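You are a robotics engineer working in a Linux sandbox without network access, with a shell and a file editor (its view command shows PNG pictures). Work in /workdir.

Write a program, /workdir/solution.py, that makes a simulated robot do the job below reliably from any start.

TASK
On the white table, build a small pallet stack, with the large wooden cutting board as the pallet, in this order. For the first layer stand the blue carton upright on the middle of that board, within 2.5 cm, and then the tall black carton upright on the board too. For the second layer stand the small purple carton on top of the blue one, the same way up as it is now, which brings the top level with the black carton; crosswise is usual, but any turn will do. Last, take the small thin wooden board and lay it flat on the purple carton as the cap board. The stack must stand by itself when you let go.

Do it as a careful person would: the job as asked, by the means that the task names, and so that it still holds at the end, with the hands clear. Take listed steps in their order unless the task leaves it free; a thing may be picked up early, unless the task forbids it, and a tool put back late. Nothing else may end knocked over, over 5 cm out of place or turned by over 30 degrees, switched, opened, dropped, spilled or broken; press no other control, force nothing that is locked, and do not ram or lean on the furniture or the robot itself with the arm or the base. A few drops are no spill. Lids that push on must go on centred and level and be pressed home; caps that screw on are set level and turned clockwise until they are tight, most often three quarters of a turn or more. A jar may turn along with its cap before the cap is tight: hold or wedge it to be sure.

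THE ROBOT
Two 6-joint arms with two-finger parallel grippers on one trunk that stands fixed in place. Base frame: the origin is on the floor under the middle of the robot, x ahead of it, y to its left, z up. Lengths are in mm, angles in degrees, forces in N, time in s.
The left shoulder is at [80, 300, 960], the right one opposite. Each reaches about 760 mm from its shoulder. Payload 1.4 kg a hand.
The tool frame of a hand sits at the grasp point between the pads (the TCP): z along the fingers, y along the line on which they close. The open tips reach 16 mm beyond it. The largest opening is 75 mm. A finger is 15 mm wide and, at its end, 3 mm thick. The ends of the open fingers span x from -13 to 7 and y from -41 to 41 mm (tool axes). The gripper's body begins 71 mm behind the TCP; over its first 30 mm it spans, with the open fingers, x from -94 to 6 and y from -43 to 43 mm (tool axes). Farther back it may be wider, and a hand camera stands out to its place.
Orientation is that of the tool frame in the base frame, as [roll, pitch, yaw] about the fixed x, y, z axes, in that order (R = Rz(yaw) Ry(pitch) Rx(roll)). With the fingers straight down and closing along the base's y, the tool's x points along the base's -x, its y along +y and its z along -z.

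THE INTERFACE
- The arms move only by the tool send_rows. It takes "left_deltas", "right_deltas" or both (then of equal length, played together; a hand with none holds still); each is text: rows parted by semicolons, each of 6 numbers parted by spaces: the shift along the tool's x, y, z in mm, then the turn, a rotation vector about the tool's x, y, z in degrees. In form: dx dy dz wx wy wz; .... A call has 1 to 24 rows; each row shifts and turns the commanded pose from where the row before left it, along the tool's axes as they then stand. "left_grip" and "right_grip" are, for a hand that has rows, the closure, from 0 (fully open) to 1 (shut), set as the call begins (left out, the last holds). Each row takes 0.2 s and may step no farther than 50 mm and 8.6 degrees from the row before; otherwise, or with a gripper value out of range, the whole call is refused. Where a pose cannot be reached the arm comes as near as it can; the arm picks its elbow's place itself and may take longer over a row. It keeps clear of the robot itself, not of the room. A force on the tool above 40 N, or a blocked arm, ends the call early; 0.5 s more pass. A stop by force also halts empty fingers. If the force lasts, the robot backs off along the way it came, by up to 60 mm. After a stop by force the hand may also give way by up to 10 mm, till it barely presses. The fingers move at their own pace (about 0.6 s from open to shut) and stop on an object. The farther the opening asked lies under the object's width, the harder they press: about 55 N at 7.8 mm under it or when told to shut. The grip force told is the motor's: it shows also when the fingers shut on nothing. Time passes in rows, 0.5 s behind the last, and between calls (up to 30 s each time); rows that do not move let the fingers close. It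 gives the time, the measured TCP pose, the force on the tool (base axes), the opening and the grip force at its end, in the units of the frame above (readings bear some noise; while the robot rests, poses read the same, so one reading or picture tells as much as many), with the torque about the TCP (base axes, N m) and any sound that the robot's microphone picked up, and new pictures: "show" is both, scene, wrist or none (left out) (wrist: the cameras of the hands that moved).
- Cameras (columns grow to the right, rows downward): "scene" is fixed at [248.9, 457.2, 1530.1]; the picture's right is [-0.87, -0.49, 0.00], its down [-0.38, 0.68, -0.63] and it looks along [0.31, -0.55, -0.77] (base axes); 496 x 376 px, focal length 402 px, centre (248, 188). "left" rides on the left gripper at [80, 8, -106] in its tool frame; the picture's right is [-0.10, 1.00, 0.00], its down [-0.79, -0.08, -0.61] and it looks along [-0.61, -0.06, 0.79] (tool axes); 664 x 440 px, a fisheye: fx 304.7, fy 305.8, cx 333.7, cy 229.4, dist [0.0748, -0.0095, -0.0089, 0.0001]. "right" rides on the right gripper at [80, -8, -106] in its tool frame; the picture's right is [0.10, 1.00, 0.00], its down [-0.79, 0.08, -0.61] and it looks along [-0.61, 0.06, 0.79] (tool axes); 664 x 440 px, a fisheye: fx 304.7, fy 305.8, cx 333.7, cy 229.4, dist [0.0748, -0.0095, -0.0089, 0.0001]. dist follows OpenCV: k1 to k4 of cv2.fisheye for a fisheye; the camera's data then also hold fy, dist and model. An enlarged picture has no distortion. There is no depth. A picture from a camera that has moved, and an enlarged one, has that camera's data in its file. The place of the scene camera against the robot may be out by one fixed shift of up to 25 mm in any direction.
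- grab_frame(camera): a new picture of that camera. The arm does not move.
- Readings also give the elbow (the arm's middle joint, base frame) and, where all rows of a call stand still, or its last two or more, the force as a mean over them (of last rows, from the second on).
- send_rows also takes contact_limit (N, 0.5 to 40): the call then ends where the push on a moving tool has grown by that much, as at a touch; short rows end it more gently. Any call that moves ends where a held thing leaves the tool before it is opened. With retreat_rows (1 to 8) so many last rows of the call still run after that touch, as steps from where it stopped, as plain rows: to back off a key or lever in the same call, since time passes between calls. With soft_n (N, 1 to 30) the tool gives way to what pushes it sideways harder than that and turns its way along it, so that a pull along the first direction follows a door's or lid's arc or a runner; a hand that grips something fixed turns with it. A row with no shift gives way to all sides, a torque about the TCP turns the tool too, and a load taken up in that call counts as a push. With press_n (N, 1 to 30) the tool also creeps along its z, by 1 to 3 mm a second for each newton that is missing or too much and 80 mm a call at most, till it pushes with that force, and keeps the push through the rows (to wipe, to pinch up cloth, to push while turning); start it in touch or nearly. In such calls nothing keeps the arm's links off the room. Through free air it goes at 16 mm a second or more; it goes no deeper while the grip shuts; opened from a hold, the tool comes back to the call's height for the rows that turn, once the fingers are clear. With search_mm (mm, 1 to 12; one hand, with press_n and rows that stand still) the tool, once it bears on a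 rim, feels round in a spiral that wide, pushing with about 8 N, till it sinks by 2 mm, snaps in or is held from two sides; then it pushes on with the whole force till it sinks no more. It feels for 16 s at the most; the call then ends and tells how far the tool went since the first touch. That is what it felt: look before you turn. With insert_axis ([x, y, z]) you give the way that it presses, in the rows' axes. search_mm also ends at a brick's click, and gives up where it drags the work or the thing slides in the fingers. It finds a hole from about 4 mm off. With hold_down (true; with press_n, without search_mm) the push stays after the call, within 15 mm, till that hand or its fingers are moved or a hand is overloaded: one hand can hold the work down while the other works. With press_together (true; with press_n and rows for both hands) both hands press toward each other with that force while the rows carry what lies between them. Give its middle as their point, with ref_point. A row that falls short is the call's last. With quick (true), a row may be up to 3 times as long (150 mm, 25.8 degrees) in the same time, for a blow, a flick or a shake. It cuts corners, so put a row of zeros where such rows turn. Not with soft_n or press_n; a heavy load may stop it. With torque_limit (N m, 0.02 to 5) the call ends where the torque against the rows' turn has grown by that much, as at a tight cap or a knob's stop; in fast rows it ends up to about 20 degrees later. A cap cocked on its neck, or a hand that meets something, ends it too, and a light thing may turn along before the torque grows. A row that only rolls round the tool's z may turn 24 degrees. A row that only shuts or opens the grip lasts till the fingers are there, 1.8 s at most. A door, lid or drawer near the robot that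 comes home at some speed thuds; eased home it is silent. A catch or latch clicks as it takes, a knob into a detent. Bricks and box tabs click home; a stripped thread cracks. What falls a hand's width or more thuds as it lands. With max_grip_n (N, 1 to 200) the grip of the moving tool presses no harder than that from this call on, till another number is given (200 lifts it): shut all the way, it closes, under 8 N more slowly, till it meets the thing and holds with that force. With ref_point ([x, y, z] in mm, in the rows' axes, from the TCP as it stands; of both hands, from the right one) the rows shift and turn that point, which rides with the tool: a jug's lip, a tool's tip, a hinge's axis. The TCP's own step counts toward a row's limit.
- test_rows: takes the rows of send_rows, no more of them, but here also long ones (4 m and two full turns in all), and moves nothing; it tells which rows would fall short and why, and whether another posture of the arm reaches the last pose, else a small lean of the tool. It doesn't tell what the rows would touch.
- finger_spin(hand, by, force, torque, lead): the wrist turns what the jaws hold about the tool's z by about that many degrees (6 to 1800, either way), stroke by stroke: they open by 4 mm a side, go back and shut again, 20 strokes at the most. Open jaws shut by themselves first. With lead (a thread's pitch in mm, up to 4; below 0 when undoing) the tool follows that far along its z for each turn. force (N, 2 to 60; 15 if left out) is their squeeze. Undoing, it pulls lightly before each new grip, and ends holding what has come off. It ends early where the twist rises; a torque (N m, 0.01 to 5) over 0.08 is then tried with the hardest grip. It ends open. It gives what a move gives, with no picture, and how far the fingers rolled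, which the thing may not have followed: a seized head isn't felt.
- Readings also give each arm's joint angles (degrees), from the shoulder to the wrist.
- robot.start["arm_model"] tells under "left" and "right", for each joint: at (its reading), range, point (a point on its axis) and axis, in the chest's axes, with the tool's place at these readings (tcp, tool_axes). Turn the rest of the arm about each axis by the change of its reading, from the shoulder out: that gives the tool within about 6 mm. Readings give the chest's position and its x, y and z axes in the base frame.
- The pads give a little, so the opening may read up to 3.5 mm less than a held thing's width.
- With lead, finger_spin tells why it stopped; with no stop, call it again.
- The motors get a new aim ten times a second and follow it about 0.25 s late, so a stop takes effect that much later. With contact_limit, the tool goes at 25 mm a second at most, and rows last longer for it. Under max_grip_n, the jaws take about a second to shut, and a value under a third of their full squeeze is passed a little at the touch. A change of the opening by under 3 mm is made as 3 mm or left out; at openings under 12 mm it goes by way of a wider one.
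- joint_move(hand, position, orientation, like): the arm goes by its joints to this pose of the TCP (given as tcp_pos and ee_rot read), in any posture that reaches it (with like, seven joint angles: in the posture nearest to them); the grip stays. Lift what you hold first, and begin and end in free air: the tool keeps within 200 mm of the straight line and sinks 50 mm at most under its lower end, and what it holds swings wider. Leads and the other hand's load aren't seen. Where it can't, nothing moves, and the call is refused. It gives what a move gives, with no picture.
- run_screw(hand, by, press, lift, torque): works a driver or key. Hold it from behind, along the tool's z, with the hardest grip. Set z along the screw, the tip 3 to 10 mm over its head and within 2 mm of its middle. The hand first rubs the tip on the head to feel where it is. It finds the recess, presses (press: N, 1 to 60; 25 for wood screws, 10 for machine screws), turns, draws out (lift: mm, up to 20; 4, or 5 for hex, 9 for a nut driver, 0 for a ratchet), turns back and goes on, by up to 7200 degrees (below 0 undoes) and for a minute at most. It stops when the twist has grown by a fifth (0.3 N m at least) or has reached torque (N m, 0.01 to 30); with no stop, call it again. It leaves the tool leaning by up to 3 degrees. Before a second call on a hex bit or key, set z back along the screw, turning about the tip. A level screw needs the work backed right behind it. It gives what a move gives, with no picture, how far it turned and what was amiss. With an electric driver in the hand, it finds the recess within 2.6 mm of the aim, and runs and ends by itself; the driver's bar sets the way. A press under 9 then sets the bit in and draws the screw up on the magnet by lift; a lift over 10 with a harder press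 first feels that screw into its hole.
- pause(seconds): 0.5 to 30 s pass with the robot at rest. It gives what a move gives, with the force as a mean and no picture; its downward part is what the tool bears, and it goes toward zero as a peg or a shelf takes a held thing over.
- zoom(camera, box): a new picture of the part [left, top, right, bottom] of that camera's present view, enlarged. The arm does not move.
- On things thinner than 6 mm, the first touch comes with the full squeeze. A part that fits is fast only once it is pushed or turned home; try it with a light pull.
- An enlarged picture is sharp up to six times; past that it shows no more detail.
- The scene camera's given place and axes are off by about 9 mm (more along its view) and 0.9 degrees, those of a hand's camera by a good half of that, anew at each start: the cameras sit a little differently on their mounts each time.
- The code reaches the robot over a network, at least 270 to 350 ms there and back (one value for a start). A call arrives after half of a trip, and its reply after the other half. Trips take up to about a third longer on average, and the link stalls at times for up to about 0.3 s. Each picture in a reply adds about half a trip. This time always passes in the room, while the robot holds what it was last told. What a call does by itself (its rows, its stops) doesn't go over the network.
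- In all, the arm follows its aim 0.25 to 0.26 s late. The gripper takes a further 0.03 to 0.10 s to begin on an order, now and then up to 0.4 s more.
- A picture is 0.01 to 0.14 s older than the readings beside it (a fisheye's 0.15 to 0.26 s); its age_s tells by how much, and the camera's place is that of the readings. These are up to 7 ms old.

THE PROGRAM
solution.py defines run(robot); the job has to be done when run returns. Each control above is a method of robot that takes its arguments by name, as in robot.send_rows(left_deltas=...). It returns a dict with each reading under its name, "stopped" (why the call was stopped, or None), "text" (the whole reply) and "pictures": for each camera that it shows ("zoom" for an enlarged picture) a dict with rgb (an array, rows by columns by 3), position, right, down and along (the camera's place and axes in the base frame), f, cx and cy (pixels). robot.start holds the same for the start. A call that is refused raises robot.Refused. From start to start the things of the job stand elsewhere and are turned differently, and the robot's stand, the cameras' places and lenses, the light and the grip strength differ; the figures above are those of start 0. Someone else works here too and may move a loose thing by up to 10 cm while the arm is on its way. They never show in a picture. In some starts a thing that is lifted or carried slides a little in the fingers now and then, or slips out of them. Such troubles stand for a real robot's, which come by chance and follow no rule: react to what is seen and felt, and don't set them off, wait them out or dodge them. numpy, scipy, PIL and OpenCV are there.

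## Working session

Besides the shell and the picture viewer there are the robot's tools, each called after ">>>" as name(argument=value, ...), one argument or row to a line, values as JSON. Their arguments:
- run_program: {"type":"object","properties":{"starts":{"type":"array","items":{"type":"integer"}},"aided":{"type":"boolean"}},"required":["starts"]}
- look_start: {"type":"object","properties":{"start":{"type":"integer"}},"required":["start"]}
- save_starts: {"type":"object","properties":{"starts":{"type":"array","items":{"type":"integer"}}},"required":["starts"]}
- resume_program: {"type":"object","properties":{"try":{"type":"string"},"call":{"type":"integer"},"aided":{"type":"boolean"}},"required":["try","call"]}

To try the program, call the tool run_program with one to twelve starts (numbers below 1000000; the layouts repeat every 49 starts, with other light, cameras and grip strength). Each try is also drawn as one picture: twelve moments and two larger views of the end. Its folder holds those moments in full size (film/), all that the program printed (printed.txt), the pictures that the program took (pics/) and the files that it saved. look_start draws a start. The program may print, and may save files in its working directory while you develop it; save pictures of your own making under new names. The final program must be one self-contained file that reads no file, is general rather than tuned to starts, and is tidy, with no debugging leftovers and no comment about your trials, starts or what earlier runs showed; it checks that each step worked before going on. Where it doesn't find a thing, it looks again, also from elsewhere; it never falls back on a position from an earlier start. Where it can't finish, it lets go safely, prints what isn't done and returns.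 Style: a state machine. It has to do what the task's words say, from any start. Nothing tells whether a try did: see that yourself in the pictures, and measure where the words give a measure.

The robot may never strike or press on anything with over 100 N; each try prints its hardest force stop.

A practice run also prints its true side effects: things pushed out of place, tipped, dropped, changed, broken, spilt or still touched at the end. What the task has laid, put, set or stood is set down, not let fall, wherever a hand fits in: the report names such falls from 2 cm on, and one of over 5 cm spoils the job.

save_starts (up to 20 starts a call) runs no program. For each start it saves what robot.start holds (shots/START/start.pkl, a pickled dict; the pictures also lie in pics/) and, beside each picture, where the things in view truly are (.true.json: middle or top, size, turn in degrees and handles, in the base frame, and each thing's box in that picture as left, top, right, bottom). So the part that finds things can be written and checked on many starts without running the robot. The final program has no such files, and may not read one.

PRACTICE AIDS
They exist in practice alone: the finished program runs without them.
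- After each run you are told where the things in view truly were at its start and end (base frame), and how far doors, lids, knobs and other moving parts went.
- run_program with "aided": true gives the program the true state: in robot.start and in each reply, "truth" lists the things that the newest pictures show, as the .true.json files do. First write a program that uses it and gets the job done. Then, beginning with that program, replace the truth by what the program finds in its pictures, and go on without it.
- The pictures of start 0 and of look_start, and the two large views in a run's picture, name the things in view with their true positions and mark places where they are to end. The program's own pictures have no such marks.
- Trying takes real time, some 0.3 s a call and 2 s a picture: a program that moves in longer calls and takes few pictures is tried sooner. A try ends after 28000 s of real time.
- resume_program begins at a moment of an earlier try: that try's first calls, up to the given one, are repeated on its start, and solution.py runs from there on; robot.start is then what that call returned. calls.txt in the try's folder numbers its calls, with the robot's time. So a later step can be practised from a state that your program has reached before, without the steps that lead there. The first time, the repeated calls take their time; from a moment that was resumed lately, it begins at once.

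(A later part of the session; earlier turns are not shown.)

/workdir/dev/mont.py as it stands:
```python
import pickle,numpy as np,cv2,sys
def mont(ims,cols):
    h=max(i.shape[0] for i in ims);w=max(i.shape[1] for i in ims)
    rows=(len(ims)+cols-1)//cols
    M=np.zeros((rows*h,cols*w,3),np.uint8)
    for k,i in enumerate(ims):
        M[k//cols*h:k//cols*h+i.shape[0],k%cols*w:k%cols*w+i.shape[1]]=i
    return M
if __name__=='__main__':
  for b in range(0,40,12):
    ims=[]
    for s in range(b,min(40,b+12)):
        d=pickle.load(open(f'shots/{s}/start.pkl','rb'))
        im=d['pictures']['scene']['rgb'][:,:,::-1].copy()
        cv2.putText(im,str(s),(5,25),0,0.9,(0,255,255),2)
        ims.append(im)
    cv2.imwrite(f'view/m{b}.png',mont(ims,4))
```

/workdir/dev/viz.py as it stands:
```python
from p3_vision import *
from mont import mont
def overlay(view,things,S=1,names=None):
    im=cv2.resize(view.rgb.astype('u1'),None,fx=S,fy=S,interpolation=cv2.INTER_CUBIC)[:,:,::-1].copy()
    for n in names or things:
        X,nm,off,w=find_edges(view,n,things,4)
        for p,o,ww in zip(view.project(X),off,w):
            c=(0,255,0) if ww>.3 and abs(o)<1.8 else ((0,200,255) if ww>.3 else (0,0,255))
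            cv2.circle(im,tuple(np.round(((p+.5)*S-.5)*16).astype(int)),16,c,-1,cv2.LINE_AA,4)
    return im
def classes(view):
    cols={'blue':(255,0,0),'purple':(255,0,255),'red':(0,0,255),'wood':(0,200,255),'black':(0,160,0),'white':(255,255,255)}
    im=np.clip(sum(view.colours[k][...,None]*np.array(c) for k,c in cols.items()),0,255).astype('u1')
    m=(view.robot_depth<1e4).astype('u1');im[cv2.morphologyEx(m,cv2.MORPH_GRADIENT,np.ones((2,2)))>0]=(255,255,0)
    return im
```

```bash
cd /workdir; cat dev/harness.py dev/perc.py tools/plan.py tools/surv.py tools/calls.py tools/pics.py tools/ov.py tools/sub.py solution.py; ls /tmp/*.py
```

```text
"""Dev wrapper: records replies, logs estimates against truth."""
import pickle,time,copy,sys,os
import p6_scene,p7_job
from p7_job import *
from data import truth_of,tilts_of
import p4_arm,traceback
np.set_printoptions(precision=1,suppress=True,linewidth=200)
class Rec:
    def __init__(s,robot):
        s.robot=robot;s.start=robot.start;s.Refused=robot.Refused;s.log=[('start',{},s.pack(robot.start))];s.last=robot.start;s.truth={}
    def pack(s,r):
        r=dict(r);r['pictures']={k:{**p,'rgb':cv2.imencode('.png',p['rgb'])[1]} for k,p in r.get('pictures',{}).items()};return r
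    def __getattr__(s,n):
        f=getattr(s.robot,n)
        def g(**k):
            r=f(**k);s.log.append((n,k,s.pack(r)))
            if 'time' in r: s.last=r
            if r.get('truth'):
                new=truth_of(r['truth']);tl=tilts_of(r['truth'])
                for m,T in new.items():
                    if m in s.truth and (JOB is None or JOB.scene.held!=m) and (np.linalg.norm(T[:3,3]-s.truth[m][:3,3])>3 or abs((yaw_of(T)-yaw_of(s.truth[m])+180)%360-180)>3):
                        out('  !! [%d] %s moved'%(len(s.log)-1,m),s.truth[m][:3,3],'->',T[:3,3],'yaw %.0f->%.0f tilt %s'%(yaw_of(s.truth[m]),yaw_of(T),tl[m]))
                s.truth={**s.truth,**new};s.fresh=new;s.tilt=tl
            if r.get('stopped'): out('STOPPED',r['stopped'])
            for l in r['text'].split('\n'):
                if l.startswith(('sound','heard')) or 'thud' in l: out('SOUND',l)
            return r
        return g
F=None;R=None;JOB=None;T0=time.process_time()
def out(*a): print(*a,file=F,flush=True)
def ratio(v,n,th):
    e,f=agreement(v,n,th);return '%d/%d'%(f,e)
GAUGE=np.eye(4)
def gauge(P,tr,names):
    A=np.array([P[n][:2,3] for n in names]);B=np.array([tr[n][:2,3] for n in names]);w=np.ones(len(A))
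    for _ in range(8):
        a,b=w@A/w.sum(),w@B/w.sum();u,v=A-a,B-b
        G=pose(turn(2,np.degrees(np.arctan2(w@(u[:,0]*v[:,1]-u[:,1]*v[:,0]),w@(u*v).sum(1)))));G[:2,3]=b-G[:2,:2]@a
        w=1/(1+((A@G[:2,:2].T+G[:2,3]-B)**2).sum(1)/9)
    return G
def debug(kind,sc,shots,views):
    P=sc.places();tr=getattr(R,'fresh',{});s=[]
    if kind=='survey':
        tr=R.truth
        out(' views',[ '%.2f'%np.divide(*np.sum([agreement([v],n,sc.things) for n in sc.things if n!='table'],0)[::-1]) for v in views])
    common=[n for n in R.truth if n in P and n!=sc.held and n in tr]
    global GAUGE
    if kind=='survey' and len(common)>2: GAUGE=gauge(P,tr,common)
    P={n:GAUGE@T for n,T in P.items()}
    for n in sc.things:
        if n=='table': continue
        e_,f_=agreement(views,n,sc.things)
        t='%s %s'%(n[:3].upper() if n==sc.held else n[:3],'+'.join(ratio([v],n,sc.things) for v in views) if kind=='look' else ratio(views,n,sc.things));bad=f_<0.55*e_ and e_>15
        if n in tr:
            e=P[n][:3,3]-tr[n][:3,3];y=(yaw_of(P[n])-yaw_of(tr[n])+90)%180-90 if n!='tin' else 0;t+='(%.0f,%.0f,%.0f,%.0f)'%(*e,y)
            bad|=np.linalg.norm(e)>6 or abs(y)>3
        if bad or n==sc.held or kind=='survey': s.append(('*' if bad else '')+t)
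    x=''
    if sc.held:
        f=sc.things[sc.held];x='grasp %s lean %.1f/%s z %.0f'%(sc.grasp()[:3,3],lean_of(P[sc.held]),getattr(R,'tilt',{}).get(sc.held,''),P[sc.held][2,3])
    out('  [%d]'%(len(R.log)-1),' '.join(s),x,sc.lost or '')
def log(state,job):
    global JOB;JOB=job
    m=job.move;x=''
    if state=='carry': return
    if m and state in('fetch','set_down'): x='%s %s cost %.1f serves %s tilt %.0f target %s'%(m.name,m.side,m.cost,m.serves,np.degrees(np.arcsin(-m.grasp[2,0])),m.target[:3,3])
    if m and state in('gripped','released','let_go','unloaded'): a=job.arms[m.side];x='open %.1f force %s grip %s'%(a.opening,np.array(R.last[m.side+'_force']),R.last[m.side+'_grasp_force'])
    out('%s t=%.0f cpu=%.0f'%(state,R.last['time'],time.process_time()-T0),x)
def note(arm,call,d,a):
    if d>9 or a>2.5: out('   dev [%d] %.0f mm %.1f deg'%(len(R.log)-1,d,a))
p4_arm.NOTE=note;p6_scene.DEBUG=debug;p7_job.LOG=log
def run(robot):
    global F,R
    F=open('trace.txt','w');R=Rec(robot)
    try: p7_job.run(R)
    except Exception: out(traceback.format_exc());raise
    finally: pickle.dump(R.log,open('log.pkl','wb'))
"""Replay only the perception of a recorded run."""
from replay import *
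from data import truth_of,tilts_of
import time
np.set_printoptions(precision=1,suppress=True,linewidth=200)
class Feed:
    def __init__(s,log): s.log=log;s.i=0;s.start=unpack(log[0][2])
    def send_rows(s,**k): r=unpack(s.log[s.i][2]);s.i+=1;return {**r,'stopped':None}
    def zoom(s,**k):
        assert s.log[s.i][0]=='zoom';r=unpack(s.log[s.i][2]);s.i+=1;return r
def looks(d,upto=10**9):
    """yields (call, scene, views, truth, tilts, gauge) after each full look"""
    got={}
    p6_scene.DEBUG=lambda kind,sc,shots,views: got.update(views=views,shots=shots)
    sc,ov,shots=survey_data(d);log=sc.body.robot.log;ok=sc.survey(ov,shots)
    first=next(i for i,(n,k,r) in enumerate(log) if 'left_grip' in k or 'right_grip' in k)
    truth={};tilts={}
    for n,k,r in log[:first]:
        if r.get('truth'): truth.update(truth_of(r['truth']))
    if not truth:
        from data import truth_all
        truth=truth_all(int(d.split('start')[-1]));truth.pop('table');aided=False
    else: aided=True
    P=sc.places();G=harness.gauge(P,truth,[n for n in truth if n in P])
    yield 0,sc,got['views'],dict(truth),tilts,G
    feed=sc.body.robot=Feed(log);i=first
    while i<min(len(log),upto+1):
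        n,k,r=log[i]
        if r.get('truth'): truth.update(truth_of(r['truth']));tilts.update(tilts_of(r['truth']))
        if n=='send_rows':
            for a in sc.arms.values(): a.read(r)
            for s,a in sc.arms.items():
                g=k.get(s+'_grip')
                if g==1 and a.opening>4 and not sc.held:
                    P=sc.places();name=min(STEPS,key=lambda m:gap([(SHAPES[m],P[m])],a.hand()[None,None,:3,3])[0])
                    gr=inverse(P[name])@a.hand()
                    if name=='cap':
                        y=UP*np.sign(gr[2,1]);z=unit(gr[:3,2]*[1,1,0]);gr=pose(np.c_[np.cross(y,z),y,z],gr[:3,3]*[1,1,0])
                    sc.take(name,a,gr)
                elif g is not None and g<1 and sc.holder is a: sc.release()
            if k.get('show')=='wrist' and i+1<len(log) and log[i+1][0]=='zoom':
                feed.i=i;sc.look();yield i,sc,got['views'],dict(truth) if aided else {},tilts,G
        i+=1
def errors(sc,truth,G):
    return {n:np.r_[(G@T)[:3,3]-truth[n][:3,3],0 if n=='tin' else (yaw_of(G@T)-yaw_of(truth[n])+90)%180-90] for n,T in sc.places().items() if n in truth}
if __name__=='__main__':
    v='-v' in sys.argv
    for a in [a for a in sys.argv[1:] if a!='-v']:
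        d=rundir(a);E={};t0=time.process_time();k=0
        for i,sc,views,truth,tilts,G in looks(d):
            line=[];k+=1
            for n,e in errors(sc,truth,G).items():
                ex,f=agreement(views,n,sc.things)
                E.setdefault(n,[]).append((np.linalg.norm(e[:3]),abs(e[3]),f/ex if ex>15 else np.nan,i))
                if np.linalg.norm(e[:3])>6 or abs(e[3])>3.5 or (ex>15 and f<.45*ex): line.append('%s %s(%.0f,%.0f,%.0f,%.0f)'%(n.upper() if n==sc.held else n,'+'.join(harness.ratio([w],n,sc.things) for w in views),*e))
            if v and (line or sc.lost): print('  [%d]'%i,*line,sc.lost or '')
        print(d.split('/')[-1],'%d looks %.0fs'%(k,time.process_time()-t0),' '.join('%s %.0f@%d/%.0fd/%.2f'%(n[:3],np.max(np.array(e)[:,0]),e[np.argmax(np.array(e)[:,0])][3],np.max(np.array(e)[:,1]),np.nanmin(np.array(e)[:,2])) for n,e in E.items()),flush=True)
import sys,time;sys.path.insert(0,'/workdir/dev')
from data import truth_all,start
from p7_job import *
def desc(m,P,pl):
    T=P[m.name]@m.grasp;z=T[:3,2];a=pl.berth(m.side,m.name,P[m.name],m.grasp,P);b=pl.berth(m.side,m.name,m.target,m.grasp,P)
    if m.name=='cap': x='h%d d%d/%d'%(np.degrees(np.arctan2(z[1],z[0])),round(np.degrees(-a[1][2,2])),round(np.degrees(-b[1][2,2])))
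    else: x='t%d b%d'%(round(np.degrees(np.arcsin(-m.grasp[2,0]))),abs(m.grasp[0,3]))
    return '%s%s %s %.1f/%.1f %s'%('*' if m.serves else '',m.name[:3],m.side[0],a[0],b[0],x)
class Fake:
    def __init__(s,d): s.start=d
for s in map(int,sys.argv[1:]):
    job=Job(Fake(start(s)));P=truth_all(s);out=[];t0=time.process_time()
    for a in job.arms.values(): a.q=a.joints(watch_pose(a.side))
    for it in range(9):
        job.scene.things={n:Frame(T) for n,T in P.items()}
        st=job.choose()
        if st.__name__!='fetch': break
        m=job.move;out.append(desc(m,P,job.planner)+' L%d'%len(job.way))
        c=Course(job.planner.room(m.side,P));job.arm.opening=OPENING[m.name]
        if c.route(job.arm.q,[job.arm.joints(job.berth(P[m.name])[2])]) is None: out[-1]+=' NOFETCH'
        q=job.arm.joints(job.berth(m.target)[2]);P={**P,m.name:m.target}
        if Course(job.planner.room(m.side,P)).route(q,[job.arm.q]) is None: out[-1]+=' NOHOME'
    print(s,'%.0fs'%(time.process_time()-t0),' | '.join(out),'FAIL' if any(job.fault(n) for n in STEPS) else '',flush=True)
import sys;sys.path.insert(0,'/workdir/dev')
from replay import *
from data import truth_all
import time
p6_scene.DEBUG=lambda *a:None
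for d in sys.argv[1:]:
    t0=time.process_time();sc,ov,shots=survey_data(d)
    ok=sc.survey(ov,shots);tr=truth_all(int(d.split('start')[-1].strip('/')));P=sc.places()
    G=harness.gauge(P,tr,list(P));V=[ov]+[s.view for s in shots];out=[]
    for n in P:
        T=G@P[n];e,f=agreement(V,n,sc.things);out.append('%s %.1f/%.0f(%.2f)'%(n[:3],np.linalg.norm(T[:3,3]-tr[n][:3,3]),0 if n=='tin' else abs((yaw_of(T)-yaw_of(tr[n])+90)%180-90),f/max(e,1)))
    r=[np.divide(*np.sum([agreement([v],n,sc.things) for n in sc.things if n!='table'],0)[::-1]) for v in V]
    print(d.split('/')[-1],ok,'%.0fs'%(time.process_time()-t0),' '.join(out),'minview %.2f(%d)'%(min(r),np.argmin(r)),flush=True)
import sys;sys.path.insert(0,'/workdir/dev')
from replay import *
from data import truth_of
d=rundir(sys.argv[1]);L=pickle.load(open(d+'/log.pkl','rb'))
np.set_printoptions(precision=1,suppress=True,linewidth=220)
for i in range(int(sys.argv[2]),min(len(L),int(sys.argv[3])+1)):
    n,k,r=L[i]
    if 'time' not in r: print(i,n);continue
    s=sys.argv[4]
    x=''
    if r.get('truth') and len(sys.argv)>5:
        t=truth_of(r['truth'])
        x=' '.join('%s %s lean %.1f yaw %.0f'%(m,t[m][:3,3],lean_of(t[m]),yaw_of(t[m])) for m in sys.argv[5:] if m in t)
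    print(i,'t%.0f'%r['time'],'rows',k.get(s+'_deltas','').count(';')+1,'g',k.get(s+'_grip',''),np.array(r[s+'_tcp_pos']),'F',np.array(r[s+'_force']),'o',r[s+'_opening'],r[s+'_grasp_force'],r['stopped'] or '',x)
import sys;sys.path.insert(0,'/workdir/dev')
from replay import *
d=rundir(sys.argv[1]);L=pickle.load(open(d+'/log.pkl','rb'))
ims=[]
for a in sys.argv[2:]:
    i=int(a.rstrip('lrsz'));r=unpack(L[i][2])
    for k,p in r['pictures'].items():
        if a[-1].isdigit() or k[0]==a[-1]:
            im=p['rgb'][:,:,::-1].copy();cv2.putText(im,'%d %s'%(i,k),(5,20),0,.7,(0,255,255),2);ims.append(im)
cv2.imwrite('/workdir/view/a.png',mont(ims,2 if len(ims)<=6 else 3))
import sys;sys.path.insert(0,'/workdir/dev')
from perc import *
# usage: run name S call[:viewidx]...
name=sys.argv[2];want=[(int(a.split(':')[0]),[int(c) for c in a.split(':')[1]]) for a in sys.argv[3:]];ims=[]
for i,sc,views,truth,tilts,G in looks(rundir(sys.argv[1]),max(w[0] for w in want)):
    for c,idx in want:
        if c==i:
            for j in idx:
                v=views[j];uv=v.project(carry(sc.places()[name],SHAPES[name].corners));lo,hi=uv.min(0)-25,uv.max(0)+25
                lo=np.maximum(lo,0).astype(int);hi=np.minimum(hi,v.size).astype(int)
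                if (hi-lo).min()<10: continue
                S=min(5,380/(hi-lo).max());sl=(slice(int(lo[1]*S),int(hi[1]*S)),slice(int(lo[0]*S),int(hi[0]*S)))
                a=overlay(v,sc.things,S,[name])[sl].copy();b=cv2.resize(classes(v),None,fx=S,fy=S)[sl]
                cv2.putText(a,'%d:%d %s'%(i,j,harness.ratio([v],name,sc.things)),(3,14),0,.5,(0,255,255),1);ims+=[a,b]
cv2.imwrite('/workdir/view/a.png',mont(ims,4))
def sub(p,a,b,n=1):
    p='/workdir/dev/'+p;s=open(p).read();assert a in s,(p,a);open(p,'w').write(s.replace(a,b) if n==0 else s.replace(a,b,n))
def cut(p,a,b,new):
    p='/workdir/dev/'+p;s=open(p).read();i=s.index(a);j=s.index(b,i) if b else len(s);open(p,'w').write(s[:i]+new+s[j:])
import sys;sys.path.insert(0,'/workdir/dev')
from harness import run
/tmp/calls.py
/tmp/e1.py
/tmp/e2.py
/tmp/e3.py
/tmp/e4.py
/tmp/e5.py
/tmp/lay.py
/tmp/ov.py
/tmp/pics.py
/tmp/plan.py
/tmp/rt.py
/tmp/sag.py
/tmp/sagfit.py
/tmp/sub.py
/tmp/surv.py
/tmp/t.py
/tmp/t1.py
/tmp/t10.py
/tmp/t11.py
/tmp/t12.py
/tmp/t13.py
/tmp/t14.py
/tmp/t15.py
/tmp/t2.py
/tmp/t3.py
/tmp/t4.py
/tmp/t5.py
/tmp/t6.py
/tmp/t7.py
/tmp/t8.py
/tmp/t9.py
/tmp/watch.py
```

```bash
cd /workdir; cat dev/replay.py dev/data.py; for s in 19 1 28; do echo "=== $s"; cat runs/013_start$s/trace.txt | cut -c1-200; done
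```

```text
"""Replay a recorded run offline."""
import pickle,glob,sys
import harness,p6_scene,p7_job
from p7_job import *
from viz import overlay,classes
from mont import mont
def unpack(r):
    r=dict(r);r['pictures']={k:{**p,'rgb':cv2.imdecode(p['rgb'],1)} for k,p in r.get('pictures',{}).items()};return r
class End(Exception): pass
class Replay:
    class Refused(Exception): pass
    def __init__(s,d):
        s.log=pickle.load(open(d+'/log.pkl','rb'));s.start=unpack(s.log[0][2]);s.i=0
    def __getattr__(s,n):
        def g(**k):
            s.i+=1
            if s.i>=len(s.log) or s.log[s.i][0]!=n or s.log[s.i][1].get('show')!=k.get('show'): raise End(s.i)
            return unpack(s.log[s.i][2])
        return g
def rundir(x): return sorted(glob.glob('/workdir/runs/'+x+'*'))[-1]
def survey_data(d):
    """Scene with the survey's inputs, without planning."""
    R=Replay(d);body=Body(R);sc=Scene(body);shots=[];ov=None
    for i,(n,k,r) in enumerate(R.log[1:],1):
        if n=='zoom':
            if ov is not None: break
            R.i=i-1;ov=sc.overview();continue
        if 'left_grip' in k or 'right_grip' in k: break
        if 'left_tcp_pos' not in r: continue
        for a in body.arms.values(): a.read(r)
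        if k.get('show'):
            r=unpack(r);shots+=[Shot(body.arms[s],r['pictures'][s],body.arms) for s in SIDES if s in r['pictures']]
    return sc,ov,shots
import pickle,json,numpy as np,glob
from kin import *
NAMES={'descaler box':'blue','clip box':'black','cream charger box':'purple','sandwich board':'cap','caddy tin':'tin','wooden board':'pallet'}
def truth_of(things):
    return {NAMES[t['name']]:pose(rz(t['yaw']),t['centre']) for t in things if t['name'] in NAMES}
def tilts_of(things):
    return {NAMES[t['name']]:t.get('tilt',0) for t in things if t['name'] in NAMES}
def truth(s):
    th=[]
    for c in ['scene','left','right']: th+=json.load(open(f'/workdir/shots/{s%49}/pics/000_{c}.true.json'))['things']
    return truth_of(th)
def start(s): return pickle.load(open(f'/workdir/shots/{s}/start.pkl','rb'))
def truth_all(s):
    tr=truth(s);tr['table']=pose(np.eye(3),tr['tin'][:3,3]*[1,1,0]+[0,250,759.5]);return tr
=== 19
survey t=0 cpu=0 
 views ['0.90', '0.90', '0.86', '0.82', '0.91', '0.89', '0.86', '0.91', '0.91', '0.92', '0.91']
  [26] pal 685/703(-1,0,-0,-0) blu 451/497(-0,1,-0,0) bla 366/470(0,3,1,1) pur 316/336(-1,-1,-0,-1) tin 132/213(0,-1,0,0) cap 484/520(2,-1,0,-0)  
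choose t=68 cpu=10 
fetch t=68 cpu=11 blue left cost 2.7 serves None tilt 60 target [593.4  11.8 838.8]
  [33]   
enter t=94 cpu=13 
  [38] *tin 6/22+19/27+8/17(1,-0,0,0)  
grip t=104 cpu=14 
gripped t=114 cpu=14 open 49.1 force [-1.7  1.5  1.2] grip 13.1
lift t=114 cpu=14 
  [47] BLU 123/138+18/25+17/22(1,-0,1,1) *bla 90/109+0/0+26/37(1,5,1,5) *tin 5/19+20/27+8/17(0,-1,0,0) grasp [ 0.6 -0.1 41.2] lean 0.4/0 z 850 
aim t=119 cpu=16 
  [50] BLU 127/138+22/25+20/25(1,0,1,1) *bla 47/63+9/10+33/36(1,3,1,4) grasp [ 0.7 -0.1 41.2] lean 0.7/0 z 878 
  [53] BLU 128/138+15/17+18/24(2,0,1,0) *bla 19/19+18/20+32/36(0,3,1,4) grasp [ 0.8 -0.1 41.1] lean 0.5/0 z 881 
  [56] BLU 128/138+16/16+18/24(1,1,1,-0) *bla 0/0+20/22+35/36(1,2,1,3) grasp [ 0.8  0.1 41.1] lean 0.2/0 z 868 
  [59] BLU 132/138+17/20+15/23(1,0,1,0) grasp [ 0.8  0.  41.1] lean 0.4/0 z 861 
set_down t=144 cpu=23 blue left cost 0.9 serves None tilt 60 target [593.8  11.5 838.8]
  [62] BLU 134/138+19/22+16/24(1,1,1,0) grasp [ 0.8  0.  41.1] lean 0.3/0 z 847 
  [66] BLU 133/138+11/13+15/22(1,1,1,1) grasp [ 0.9 -0.  41.1] lean 0.4/0 z 840 
let_go t=157 cpu=26 open 49.1 force [0.  0.4 0.1] grip 13.4
unloaded t=161 cpu=26 open 49.1 force [-3.4  2.7  1.9] grip 13.8
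released t=163 cpu=26 open 72.2 force [-4.5  2.5  0.2] grip 0.2
  [71] *tin 7/17+16/26+0/0(1,-0,0,0)  
choose t=167 cpu=27 
fetch t=167 cpu=30 black left cost 11.3 serves None tilt 40 target [495.8  56.2 876.2]
  [77]   
enter t=183 cpu=31 
  [83]   
grip t=194 cpu=31 
gripped t=198 cpu=31 open 59.0 force [-4.7 -1.5 -0.1] grip 10.6
lift t=198 cpu=31 
  [88] BLA 78/98+21/23+0/0(-0,-1,1,-1) grasp [ 1.6 -0.3 59.5] lean 0.2/0 z 884 
aim t=204 cpu=33 
  [91] BLA 69/98+22/24+0/0(-0,-2,1,-0) grasp [ 1.6 -0.4 59.7] lean 0.1/0 z 894 
  [94] BLA 73/96+19/26+3/3(-1,-1,1,0) grasp [ 2.  -0.6 59.8] lean 0.7/0 z 900 
  [97] BLA 83/97+25/28+4/6(-1,-2,1,-0) grasp [ 2.1 -0.7 59.8] lean 0.6/1 z 905 
  [100] BLA 83/96+25/27+5/9(-1,-0,1,-1) grasp [ 2.  -0.7 60.2] lean 1.5/0 z 900 
  [103] BLA 84/97+22/27+5/9(-1,-1,1,-1) grasp [ 2.1 -0.7 60.2] lean 1.7/0 z 895 
set_down t=233 cpu=42 black left cost 10.1 serves None tilt 40 target [495.1  56.3 876.3]
  [108] BLA 83/99+25/29+1/8(-2,1,0,-1) grasp [ 0.5 -0.3 60.3] lean 1.9/2 z 881 
  [112] BLA 80/99+17/20+6/7(-0,-0,0,-1) grasp [ 0.5 -0.1 60. ] lean 1.0/1 z 877 
let_go t=248 cpu=45 open 59.0 force [ 7.2 -1.3 -0.4] grip 9.9
unloaded t=252 cpu=45 open 59.0 force [ 4.8 -1.5  2.6] grip 10.3
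released t=254 cpu=45 open 75.0 force [ 0.5  0.  -0.4] grip 0.1
  [117]   
choose t=259 cpu=46 
fetch t=259 cpu=48 purple right cost 10.2 serves None tilt 60 target [592.2  10.  938.6]
  [126] *tin 5/8+17/44+8/17(0,-0,0,0)  
enter t=284 cpu=50 
  [131]   
grip t=292 cpu=51 
gripped t=301 cpu=51 open 39.0 force [3.3 0.4 0.1] grip 10.3
lift t=301 cpu=51 
  [139] PUR 5/9+128/143+10/11(-1,-2,1,-2) *tin 5/9+17/36+8/17(-0,0,0,0) grasp [-0.3 -1.4 15.8] lean 1.3/0 z 818 
aim t=306 cpu=52 
  [142] PUR 7/12+124/143+10/12(-2,-1,2,-3) *tin 5/8+16/31+8/17(0,1,0,0) grasp [-0.3 -1.4 15.9] lean 0.4/1 z 861 
STOPPED stopped in row 10 (right hand): the held thing left the tool; the commanded pose is now the measured one
stopped stopped in row 10 (right hand): the held thing left the tool; the commanded pose is now the measured one t=320 cpu=56 
recover t=320 cpu=56 
  [147]   
choose t=327 cpu=57 
fetch t=327 cpu=59 purple right cost 10.6 serves None tilt 70 target [591.9  11.5 938.6]
  [152]   
enter t=340 cpu=60 
  [157]   
grip t=348 cpu=61 
gripped t=354 cpu=61 open 39.0 force [0.4 0.9 1.2] grip 10.6
lift t=354 cpu=61 
  [163] PUR 11/17+109/127+11/13(1,-1,2,-1) grasp [ 0.8 -0.1 12.9] lean 1.7/0 z 821 
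aim t=360 cpu=62 
  [166] PUR 9/17+109/128+15/18(0,-1,2,-1) grasp [ 0.7 -0.2 12.9] lean 1.9/1 z 859 
  [169] PUR 10/18+122/138+16/20(-0,1,3,-1) grasp [ 0.1 -0.7 16.6] lean 3.5/2 z 890 
  [172] PUR 9/20+125/137+17/21(-0,-1,2,-1) *tin 5/9+25/46+8/17(0,-1,1,0) grasp [ 0.2 -0.4 16.8] lean 3.7/2 z 925 
  [175] PUR 11/17+123/136+17/23(-1,-0,2,-1) grasp [ 0.4 -0.5 16.9] lean 3.3/2 z 965 
  [178] PUR 7/12+128/136+19/24(0,-1,2,-1) *tin 5/9+0/0+4/12(0,-1,1,0) grasp [ 0.3 -0.7 17. ] lean 2.6/1 z 975 
  [181] PUR 7/8+133/146+14/23(1,-2,2,-3) *tin 5/9+0/0+2/7(0,-1,1,0) grasp [ 0.  -1.7 22.2] lean 2.5/2 z 976 
aim t=396 cpu=72 
  [184] PUR 2/2+130/146+16/23(1,-2,3,-3) grasp [-0.2 -1.6 21.9] lean 1.9/1 z 970 
  [187] PUR 0/0+134/146+14/21(2,-1,1,-2) grasp [-0.  -1.5 22.1] lean 0.4/0 z 962 
  [190] *bla 22/25+68/77+20/41(-2,2,1,3) PUR 0/0+131/146+8/20(3,-2,1,-2) grasp [ 0.  -1.6 22.3] lean 0.2/0 z 959 
set_down t=414 cpu=76 purple right cost 7.9 serves None tilt 65 target [593.3   9.7 938.8]
  [193] PUR 0/0+132/146+7/18(4,-1,1,-2) grasp [ 0.1 -1.4 22.3] lean 0.3/1 z 944 
  [197] PUR 0/0+129/146+7/20(4,-2,1,-3) grasp [-0.  -1.5 22.2] lean 0.8/0 z 940 
let_go t=426 cpu=79 open 39.0 force [ 1.5  1.  -3.4] grip 9.9
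unloaded t=429 cpu=79 open 39.0 force [4.8 0.9 1.9] grip 10.4
released t=432 cpu=79 open 58.1 force [ 0.8 -0.5  0.3] grip 0.0
  [202]   
choose t=436 cpu=79 
fetch t=436 cpu=90 cap right cost 7.2 serves None tilt 0 target [593.2  10.  978.9]
  [208] *tin 0/0+38/86+4/12(1,-0,1,0)  
enter t=467 cpu=95 
  [213] *tin 0/3+35/76+3/12(0,-1,1,0)  
grip t=476 cpu=96 
gripped t=480 cpu=96 open 9.8 force [ 0.4  1.6 -0.2] grip 43.2
lift t=480 cpu=96 
  [218] *tin 2/5+38/87+2/13(0,-1,1,0) CAP 0/0+81/85+30/42(-1,-1,0,1) grasp [-73.7  45.2  -0.3] lean 0.4/0 z 906 
aim t=485 cpu=98 
  [221] *tin 4/9+30/78+8/20(-0,2,1,0) CAP 0/0+80/85+31/44(-1,1,2,1) grasp [-74.4  45.7  -0.1] lean 0.2/0 z 945 
  [224] *blu 1/1+0/8+9/14(0,-2,-0,1) *tin 4/11+24/73+6/18(-0,3,1,0) CAP 0/0+68/85+40/48(-0,1,3,1) grasp [-74.4  45.8  -0.1] lean 0.4/0 z 976 
  [227] *tin 4/11+10/31+6/16(-0,2,1,0) CAP 0/0+69/85+43/50(1,1,1,1) grasp [-72.1  46.6  -0.4] lean 0.2/1 z 1008 
  [230] *tin 5/11+0/10+9/13(-0,2,1,0) CAP 0/0+45/84+44/52(1,-0,1,-0) grasp [-72.   45.1  -0.4] lean 0.8/1 z 1044 
  [233] CAP 0/0+50/87+44/56(1,-0,1,1) grasp [-71.7  44.8  -0.4] lean 0.1/0 z 1037 
  [236] CAP 3/3+81/85+38/55(1,0,1,0) grasp [-73.8  43.8  -0.2] lean 0.2/0 z 1021 
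  [239] *tin 5/10+0/0+0/13(0,2,1,0) CAP 5/9+50/86+35/37(0,2,1,0) grasp [-75.2  44.5   0.2] lean 0.7/1 z 1008 {'tin'}
  [242] *tin 5/11+0/0+0/9(-0,2,1,0) CAP 8/11+52/84+32/32(0,2,1,1) grasp [-75.3  44.9   0.3] lean 0.8/1 z 1001 {'tin'}
set_down t=537 cpu=115 cap right cost 6.5 serves None tilt -0 target [590.9  13.  978.9]
  [245] *tin 5/11+0/0+1/10(-0,2,1,0) CAP 8/11+52/84+31/31(0,2,1,1) grasp [-74.9  45.2   0.2] lean 0.3/0 z 987 {'tin'}
  [248] *tin 5/11+0/0+1/9(-0,2,1,0) CAP 8/11+73/85+28/28(-0,1,1,1) grasp [-74.4  45.3   0.1] lean 0.7/1 z 981 
let_go t=549 cpu=118 open 9.8 force [0.2 0.3 1.6] grip 43.1
unloaded t=553 cpu=118 open 9.8 force [-0.9 -0.7  2.4] grip 43.2
released t=555 cpu=118 open 51.7 force [-0.3  0.8  1.2] grip 0.1
  [253] *tin 5/11+0/0+2/17(-0,2,1,0)  {'tin'}
choose t=559 cpu=119 
finish t=559 cpu=119 
  [259] *tin 5/11+15/37+4/21(0,0,1,0)  
=== 1
survey t=0 cpu=0 
 views ['0.93', '0.61', '0.90', '0.86', '0.80', '0.89', '0.90', '0.92', '0.93', '0.90', '0.94']
  [26] pal 767/801(-1,1,0,-0) blu 409/453(1,1,-0,-0) bla 366/502(-1,2,1,2) pur 239/245(-1,-1,-0,-1) tin 109/180(0,-1,0,0) cap 473/521(2,-1,0,-0)  
choose t=66 cpu=11 
fetch t=66 cpu=11 blue left cost 2.2 serves None tilt 40 target [519.  -44.7 839. ]
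  [33]   
enter t=89 cpu=12 
  [41]   
grip t=102 cpu=13 
gripped t=108 cpu=13 open 49.2 force [ 2.4 -1.1  0.5] grip 14.5
lift t=108 cpu=13 
  [47] BLU 109/125+16/16+20/23(-0,0,-0,1) grasp [-2.1 -0.3 40.2] lean 0.3/1 z 846 
aim t=113 cpu=15 
  [50] BLU 108/116+14/15+23/25(1,0,1,1) *tin 5/21+17/27+0/0(1,-1,0,0) grasp [-1.6 -0.3 46.3] lean 1.4/1 z 858 
aim t=118 cpu=17 
  [53] BLU 107/116+17/17+23/25(1,1,0,1) grasp [-1.7 -0.4 46.3] lean 0.5/0 z 879 
   dev [54] 10 mm 0.9 deg
  [56] BLU 109/117+16/16+24/26(0,1,1,1) grasp [-1.7 -0.5 46.3] lean 1.1/1 z 883 
  [59] BLU 110/117+18/21+24/28(1,0,-0,2) grasp [-1.7 -0.4 46.3] lean 0.6/0 z 867 
  [62] BLU 110/116+22/24+23/27(1,0,0,0) *tin 18/40+17/27+0/0(-0,-1,0,0) grasp [-1.7 -0.1 46.3] lean 0.1/0 z 859 
set_down t=141 cpu=24 blue left cost 0.7 serves None tilt 38 target [518.8 -44.7 839. ]
  [65] BLU 111/116+21/25+24/28(1,0,-0,0) grasp [-1.8  0.1 46.3] lean 0.1/0 z 849 
  [68] BLU 112/116+15/17+24/26(-0,0,-0,1) grasp [-1.8  0.1 46.3] lean 0.2/0 z 839 
let_go t=152 cpu=28 open 49.0 force [ 0.7 -0.4 -1.2] grip 14.8
unloaded t=156 cpu=28 open 49.2 force [ 1.  -1.2  1.6] grip 14.7
released t=159 cpu=28 open 72.0 force [-0.6  0.2  0.3] grip 0.0
  [73]   
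choose t=163 cpu=28 
fetch t=163 cpu=31 black right cost 9.1 serves None tilt 80 target [460.3  45.5 876.4]
  [83]   
enter t=192 cpu=32 
  [88]   
grip t=200 cpu=33 
gripped t=205 cpu=33 open 58.8 force [-2.5 -1.7  1.1] grip 13.2
lift t=205 cpu=33 
  [93] BLA 24/42+45/68+1/3(-4,2,1,1) grasp [-1.6 -0.3 61.1] lean 2.1/1 z 883 
aim t=210 cpu=34 
  [96] BLA 22/35+49/68+0/0(-2,0,1,-0) grasp [ 0.5 -0.5 60.8] lean 0.6/1 z 898 
  [99] BLA 29/33+48/56+2/3(-2,-0,1,-1) grasp [ 1.3 -0.7 60.3] lean 1.6/1 z 907 
  [102] BLA 35/38+44/52+3/10(-1,0,2,-0) grasp [ 0.3 -0.4 59.6] lean 1.5/1 z 910 
  [105] BLA 36/38+57/65+3/9(-2,2,3,-1) grasp [ 0.4 -0.1 59.7] lean 1.0/1 z 900 
  [108] BLA 34/37+54/65+3/11(-2,1,3,-1) grasp [ 0.4 -0.3 59.5] lean 1.4/1 z 900 
set_down t=240 cpu=44 black right cost 7.2 serves None tilt 82 target [460.4  45.6 876.4]
  [112] BLA 30/35+52/68+0/4(-2,2,-2,-1) grasp [ 0.4 -0.3 60.6] lean 0.3/0 z 881 
  [115] BLA 32/35+55/60+1/7(-2,3,4,-1) grasp [ 0.4 -0.1 55.6] lean 0.2/0 z 882 
let_go t=252 cpu=47 open 58.8 force [ 0.3 -1.1 -0.7] grip 13.2
unloaded t=255 cpu=47 open 58.8 force [0.8 0.2 2.4] grip 12.9
released t=257 cpu=47 open 74.8 force [ 0.5 -0.3  1.2] grip 0.1
  [120]   
choose t=261 cpu=48 
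fetch t=261 cpu=50 purple right cost 6.5 serves None tilt 30 target [519.1 -46.3 939. ]
  !! [124] purple moved [ 423. -334.  795.] -> [ 479. -342.  795.] yaw 119->120 tilt 0
  !! [125] purple moved [ 479. -342.  795.] -> [ 509. -346.  795.] yaw 120->121 tilt 0
  [127]   
choose t=280 cpu=52 
fetch t=280 cpu=61 purple right cost 16.3 serves purple tilt -50 target [ 432.6 -313.   795. ]
  [133]   
choose t=307 cpu=62 
fetch t=307 cpu=70 purple right cost 17.3 serves purple tilt -50 target [ 432.7 -354.2  795. ]
  [137] *tin 0/0+15/19+0/2(6,-3,0,0)  
enter t=320 cpu=71 
  [143] *tin 0/0+21/32+0/2(6,-2,0,0)  
grip t=330 cpu=71 
gripped t=334 cpu=71 open 39.2 force [-0.4  0.9  2.1] grip 11.1
lift t=334 cpu=71 
  [148] PUR 0/0+78/92+16/21(-1,0,-1,-0) *tin 0/0+12/13+0/2(6,-2,0,0) grasp [31.3 -0.3 18.1] lean 0.4/1 z 815 
aim t=339 cpu=73 
  [151] PUR 0/0+77/96+19/25(-1,1,-2,0) *tin 0/0+22/40+0/1(7,-1,0,0) grasp [32.2 -0.2 18.5] lean 6.2/6 z 811 
aim t=345 cpu=75 
finish t=345 cpu=79 
=== 28
survey t=0 cpu=0 
 views ['0.85', '0.76', '0.86', '0.89', '0.80', '0.81', '0.88', '0.93', '0.89', '0.81', '0.87']
  [26] pal 734/742(-1,0,-0,0) blu 440/474(1,1,-0,-0) bla 396/589(-1,2,1,0) *tin 115/211(-0,-1,0,0) cap 452/502(1,-1,0,-0)  {'purple'}
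```

```bash
cd /workdir; for s in 16 18 30; do echo "=== $s"; grep -E '!!|STOP|stopped|dev|\*|SOUND|^(fetch|aim|finish)' runs/013_start$s/trace.txt | cut -c1-200; done; ls runs/013_start19 runs/013_start19/film; python3 tools/surv.py runs/013_start28
```

```text
=== 16
fetch t=66 cpu=16 blue left cost 2.4 serves None tilt 60 target [599.4 -64.1 839. ]
aim t=114 cpu=19 
   dev [45] 11 mm 0.7 deg
  [77] *tin 15/36+17/26+0/0(2,-1,-0,0)  
fetch t=177 cpu=39 black left cost 9.5 serves None tilt 40 target [556.7  35.1 876.3]
aim t=210 cpu=42 
fetch t=252 cpu=54 purple right cost 7.3 serves None tilt 50 target [597.9 -66.5 938.8]
  [129] *tin 11/14+3/22+11/13(-1,-0,0,0)  
aim t=296 cpu=58 
  [149] *bla 16/17+60/84+28/41(-1,1,1,3) PUR 10/13+119/140+19/22(0,-1,0,-2) grasp [-1.7 -1.2 19.9] lean 0.8/1 z 984 
  [152] *bla 16/17+67/83+29/41(-1,1,1,4) PUR 8/9+116/140+17/20(0,-1,-0,-2) grasp [-1.7 -0.8 20.1] lean 0.9/1 z 976 
  [155] *bla 15/17+55/67+32/41(-1,1,1,3) PUR 0/0+119/140+16/20(1,-1,-2,-1) grasp [-1.7 -0.6 20.4] lean 0.9/1 z 961 
  [158] *bla 16/17+58/69+32/40(-1,0,1,3) PUR 2/2+121/141+17/19(1,-1,-1,-2) grasp [-1.6 -0.4 20.7] lean 1.7/1 z 958 
  [163] *bla 14/15+52/72+32/40(-0,0,1,3) PUR 3/3+121/141+16/19(2,-1,-2,-1) grasp [-1.5 -0.4 20.8] lean 0.5/2 z 945 
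  [166] *bla 16/17+51/74+32/40(-0,0,1,3) PUR 3/3+128/140+13/17(1,-1,-1,-1) grasp [-1.4 -0.4 20.7] lean 0.1/3 z 940 
fetch t=364 cpu=74 cap right cost 4.5 serves None tilt 0 target [598.1 -67.3 978.7]
  !! [186] cap moved [ 570. -320.  885.] -> [ 571. -320.  889.] yaw 0->0 tilt 5
  [190] *tin 11/17+36/88+13/17(-0,1,0,0) *CAP 16/20+74/81+29/39(0,2,1,-3) grasp [-72.3 -51.3  -0.1] lean 5.5/6 z 912 
aim t=406 cpu=82 
  [193] *tin 12/17+37/90+10/13(-0,2,0,0) *CAP 14/17+70/80+29/40(0,2,2,-4) grasp [-71.6 -51.4  -0.1] lean 3.7/4 z 923 
  [196] *tin 12/17+35/83+8/10(-0,2,0,0) CAP 12/16+73/78+33/42(-1,-1,2,1) grasp [-75.6 -41.   -0.5] lean 2.3/2 z 927 
aim t=418 cpu=86 
  [199] *tin 12/17+27/76+10/12(-0,1,0,0) CAP 8/10+69/78+30/41(1,-1,1,0) grasp [-74.3 -42.1  -0.3] lean 1.1/1 z 964 
  [202] *tin 12/17+22/60+12/15(-0,-1,0,0) *CAP 4/4+72/80+31/43(1,-7,0,0) grasp [-73.3 -37.8  -0.3] lean 1.1/1 z 998 
aim t=447 cpu=95 
  [214] *CAP 2/5+54/93+26/42(-2,4,3,-4) grasp [-69.  -53.8  -0.8] lean 1.4/1 z 1002 
aim t=452 cpu=97 
aim t=458 cpu=99 
  [226] *CAP 4/5+56/81+29/39(1,-1,1,-4) grasp [-69.8 -47.1  -0.2] lean 0.5/2 z 986 
  [229] *CAP 4/5+30/59+29/38(1,-2,-0,-4) grasp [-69.8 -45.4  -0.2] lean 0.3/1 z 980 
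finish t=488 cpu=106 
  [239] *tin 12/17+15/42+12/24(-1,-1,0,0)  
=== 18
fetch t=67 cpu=16 blue left cost 2.3 serves None tilt 60 target [578.9 -59.5 839. ]
  [32] *tin 0/0+12/18+5/16(-0,-0,0,0)  
   dev [40] 9 mm 0.9 deg
aim t=121 cpu=19 
  [58] BLU 131/140+12/16+35/36(1,0,1,0) *bla 0/0+23/39+28/57(-1,-1,1,-1) *tin 10/28+13/18+2/12(1,0,0,0) grasp [-0.2  0.2 43.8] lean 0.4/0 z 868 
  [61] BLU 132/140+18/21+33/35(0,0,1,1) *bla 0/0+23/39+28/57(-1,-1,1,-1) *tin 10/40+13/18+7/16(0,0,0,0) grasp [-0.2  0.1 43.8] lean 0.7/1 z 863 
  [66] BLU 129/141+21/25+30/35(1,1,1,1) *bla 0/0+23/39+28/57(-1,-1,1,-1) *tin 20/46+14/18+7/20(1,0,0,0) grasp [-0.1 -0.1 43.9] lean 0.3/0 z 848 
  [70] BLU 129/141+12/15+31/36(1,1,1,1) *bla 0/0+23/39+28/57(-1,-1,1,-1) grasp [-0.1 -0.1 43.9] lean 0.2/0 z 840 
  [75] *bla 0/0+16/27+29/57(-1,-1,1,-1) *tin 28/52+12/18+7/21(0,0,0,0)  
fetch t=180 cpu=40 black left cost 9.6 serves None tilt 40 target [539.   40.4 876.5]
  [86] *tin 12/29+10/18+7/21(0,0,0,0)  
  [91] BLA 92/100+21/30+21/43(0,-0,1,-1) *tin 12/26+10/18+7/21(0,-0,0,0) grasp [-1.8  1.4 59.5] lean 0.5/0 z 887 
aim t=215 cpu=44 
  [94] BLA 90/100+15/25+27/42(-0,-1,1,-1) *tin 16/27+10/18+7/21(0,-0,0,0) grasp [-1.7  1.3 59.5] lean 0.6/0 z 905 
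  [97] BLA 90/100+15/22+23/42(-0,0,1,-0) *tin 18/28+9/18+7/21(0,-0,0,0) grasp [-1.7  1.3 59.5] lean 0.4/0 z 918 
  [110] BLA 80/100+7/10+35/38(1,1,0,-0) *tin 21/34+10/18+7/21(1,-0,0,0) grasp [-1.5  1.  59.5] lean 0.4/1 z 877 
  [115] *tin 16/29+11/18+7/21(0,-0,0,0)  
fetch t=265 cpu=61 purple right cost 7.8 serves None tilt 60 target [577.5 -61.4 938.9]
  [124] *tin 5/8+10/27+8/21(0,-1,0,0)  
  [130] *tin 6/8+0/0+8/21(0,-1,0,0)  
  [136] PUR 12/16+96/109+17/19(1,-2,1,-0) *tin 8/9+0/14+8/21(0,-1,0,0) grasp [ 3.3  0.1 43.2] lean 0.7/1 z 796 
aim t=314 cpu=66 
  [139] PUR 13/17+97/109+17/21(1,-0,2,-1) *tin 7/8+10/37+8/20(0,-2,0,0) grasp [ 3.6  0.2 43.1] lean 1.3/1 z 828 
  [142] PUR 8/19+91/91+22/25(0,1,0,-1) *tin 7/8+33/70+8/21(1,-1,0,0) grasp [ 5.6 -0.3 46.5] lean 9.3/9 z 854 
aim t=330 cpu=74 
  [145] PUR 9/20+86/93+24/26(0,-1,0,-1) *tin 6/8+29/62+8/21(1,-2,0,0) grasp [ 5.6  0.5 46.3] lean 10.1/10 z 871 
  [160] PUR 7/7+92/94+26/30(1,0,0,-1) *tin 7/8+3/5+2/15(0,-2,0,0) grasp [ 5.9  0.4 46.5] lean 1.7/1 z 970 
  [163] PUR 2/2+92/93+23/27(1,-0,0,-1) *tin 7/8+5/8+2/11(0,-2,0,0) grasp [ 6.1  0.2 46.5] lean 0.6/0 z 960 
  [166] PUR 5/5+89/93+22/24(1,-0,-0,-0) *tin 7/8+5/11+2/11(-0,-2,0,0) grasp [ 6.2  0.2 46.6] lean 0.2/0 z 946 
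  [170] PUR 4/5+89/92+22/23(1,-0,-0,0) *tin 6/8+5/12+2/10(-0,-2,0,0) grasp [ 6.3 -0.5 46.7] lean 0.8/0 z 939 
fetch t=395 cpu=91 cap right cost 4.6 serves None tilt 0 target [577.9 -59.6 979.1]
  [182] *tin 6/9+36/77+4/14(-0,0,0,0)  
  [187] *tin 6/9+46/99+4/14(-0,1,0,0)  
  !! [190] cap moved [ 620. -320.  885.] -> [ 621. -320.  889.] yaw 0->0 tilt 5
  [194] *tin 6/12+38/94+6/18(0,2,0,0) CAP 10/12+61/77+44/47(1,-1,1,0) grasp [-75.1 -43.6  -0. ] lean 5.0/5 z 913 
aim t=436 cpu=99 
  [197] *tin 8/12+37/84+5/15(1,1,0,0) CAP 10/13+72/78+36/48(0,0,1,1) grasp [-75.3 -44.9  -0.1] lean 4.2/4 z 920 
  [200] *tin 7/11+32/75+2/10(0,-1,0,0) CAP 8/13+74/77+38/50(0,-1,1,0) grasp [-78.5 -48.1  -0.1] lean 3.1/3 z 923 
  [203] *tin 6/11+30/68+7/15(0,-1,1,0) CAP 4/4+69/77+40/53(1,-1,1,0) grasp [-78.3 -48.7  -0.2] lean 1.2/1 z 976 
  [206] *tin 6/11+25/60+7/18(0,-2,1,0) CAP 0/0+70/78+43/53(1,-3,1,0) grasp [-76.8 -47.1   0.1] lean 1.7/2 z 1016 
  [209] *tin 6/11+26/47+3/12(0,-1,1,0) CAP 0/0+67/78+52/55(1,-4,1,-0) grasp [-77.3 -46.7  -0. ] lean 1.5/2 z 1022 
  [219] *tin 6/11+19/26+0/12(1,-2,1,0) CAP 2/2+39/78+56/58(0,-3,0,-0) grasp [-76.3 -47.1   0.2] lean 0.1/0 z 986 
finish t=501 cpu=117 
  [231] *tin 7/11+16/36+0/12(0,-1,1,0)  
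=== 30
fetch t=66 cpu=10 blue left cost 3.1 serves None tilt 60 target [666.2 -42.8 838.9]
aim t=109 cpu=14 
  [55] BLU 124/132+12/16+29/31(1,-0,1,0) *tin 7/28+21/25+0/5(2,-1,0,0) grasp [-0.7  0.  39.8] lean 0.3/0 z 880 
  [58] BLU 128/132+12/15+28/31(1,-0,1,1) *tin 12/46+20/26+1/2(1,-1,0,0) grasp [-0.6  0.1 39.7] lean 0.1/0 z 862 
  [61] BLU 128/132+14/16+25/29(0,-1,2,1) *tin 19/54+19/26+1/2(1,-2,0,0) grasp [-0.6  0.1 39.7] lean 0.1/1 z 859 
fetch t=164 cpu=30 black right cost 11.8 serves None tilt 60 target [580.   21.1 876.2]
aim t=223 cpu=33 
fetch t=276 cpu=48 purple right cost 9.3 serves None tilt 60 target [665.7 -43.3 938.9]
  [138] *tin 9/16+17/60+13/18(-0,-1,0,0)  
aim t=309 cpu=52 
   dev [185] 9 mm 1.0 deg
fetch t=377 cpu=68 cap right cost 6.1 serves None tilt 0 target [666.7 -38.5 979.1]
  [194] *tin 8/10+31/70+7/9(-0,-1,1,0)  
  !! [202] cap moved [ 620. -270.  885.] -> [ 621. -270.  888.] yaw 0->0 tilt 5
  [206] *tin 10/15+38/83+9/13(0,1,1,0) CAP 0/0+80/84+39/48(-0,1,2,0) grasp [-73.5  42.7   0.2] lean 5.5/6 z 910 
aim t=416 cpu=74 
  [209] *tin 11/20+27/76+10/19(0,2,1,0) CAP 0/0+79/85+49/49(1,-1,1,-0) grasp [-71.7  44.8  -0. ] lean 4.7/4 z 958 
  [212] *tin 11/20+21/71+8/27(1,2,1,0) CAP 0/0+78/85+49/50(1,-1,1,-0) grasp [-71.   44.9  -0.1] lean 3.8/4 z 1003 
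  [215] *tin 11/20+10/59+10/27(-0,2,1,0) CAP 0/0+79/86+51/52(1,-2,-0,-0) grasp [-69.7  45.2  -0.3] lean 2.9/3 z 1031 {'tin'}
  [218] *tin 11/20+6/35+9/15(-0,2,1,0) CAP 0/0+72/85+51/55(2,-2,-0,0) grasp [-68.   45.1  -0.4] lean 2.6/2 z 1033 
  [221] *tin 13/20+0/7+4/5(-1,1,1,0) CAP 0/0+71/86+53/59(0,-2,0,0) grasp [-68.7  43.4  -0.3] lean 1.6/2 z 1033 
  [230] *tin 13/20+0/0+0/5(-1,1,1,0) CAP 10/11+78/84+40/40(2,1,0,0) grasp [-72.8  43.7   0.3] lean 0.7/1 z 994 
  [233] *tin 12/20+0/0+0/7(-1,1,1,0) CAP 8/11+80/85+39/39(1,1,0,0) grasp [-70.7  44.3   0.1] lean 0.3/0 z 987 
  [237] *tin 12/20+0/0+0/10(-1,1,1,0) CAP 8/11+64/85+37/37(1,1,1,-0) grasp [-70.9  44.    0.1] lean 0.4/0 z 980 
  [242] *tin 11/20+0/0+0/13(-1,1,1,0)  
finish t=485 cpu=94 
  [247] *tin 11/20+14/38+0/13(-1,-0,1,0)  
runs/013_start19:
calls.txt
film
film.png
log.pkl
pics
printed.txt
solution.py
trace.txt

runs/013_start19/film:
00_0s.png
01_22s.png
02_44s.png
03_89s.png
04_114s.png
05_145s.png
06_186s.png
07_234s.png
08_291s.png
09_386s.png
10_482s.png
11_576s.png
013_start28 False 10s tab 126.4/0(0.54) pal 1.2/0(0.99) blu 1.4/0(0.93) bla 1.8/0(0.67) tin 1.1/0(0.55) cap 1.7/0(0.90) minview 0.76(1)
```

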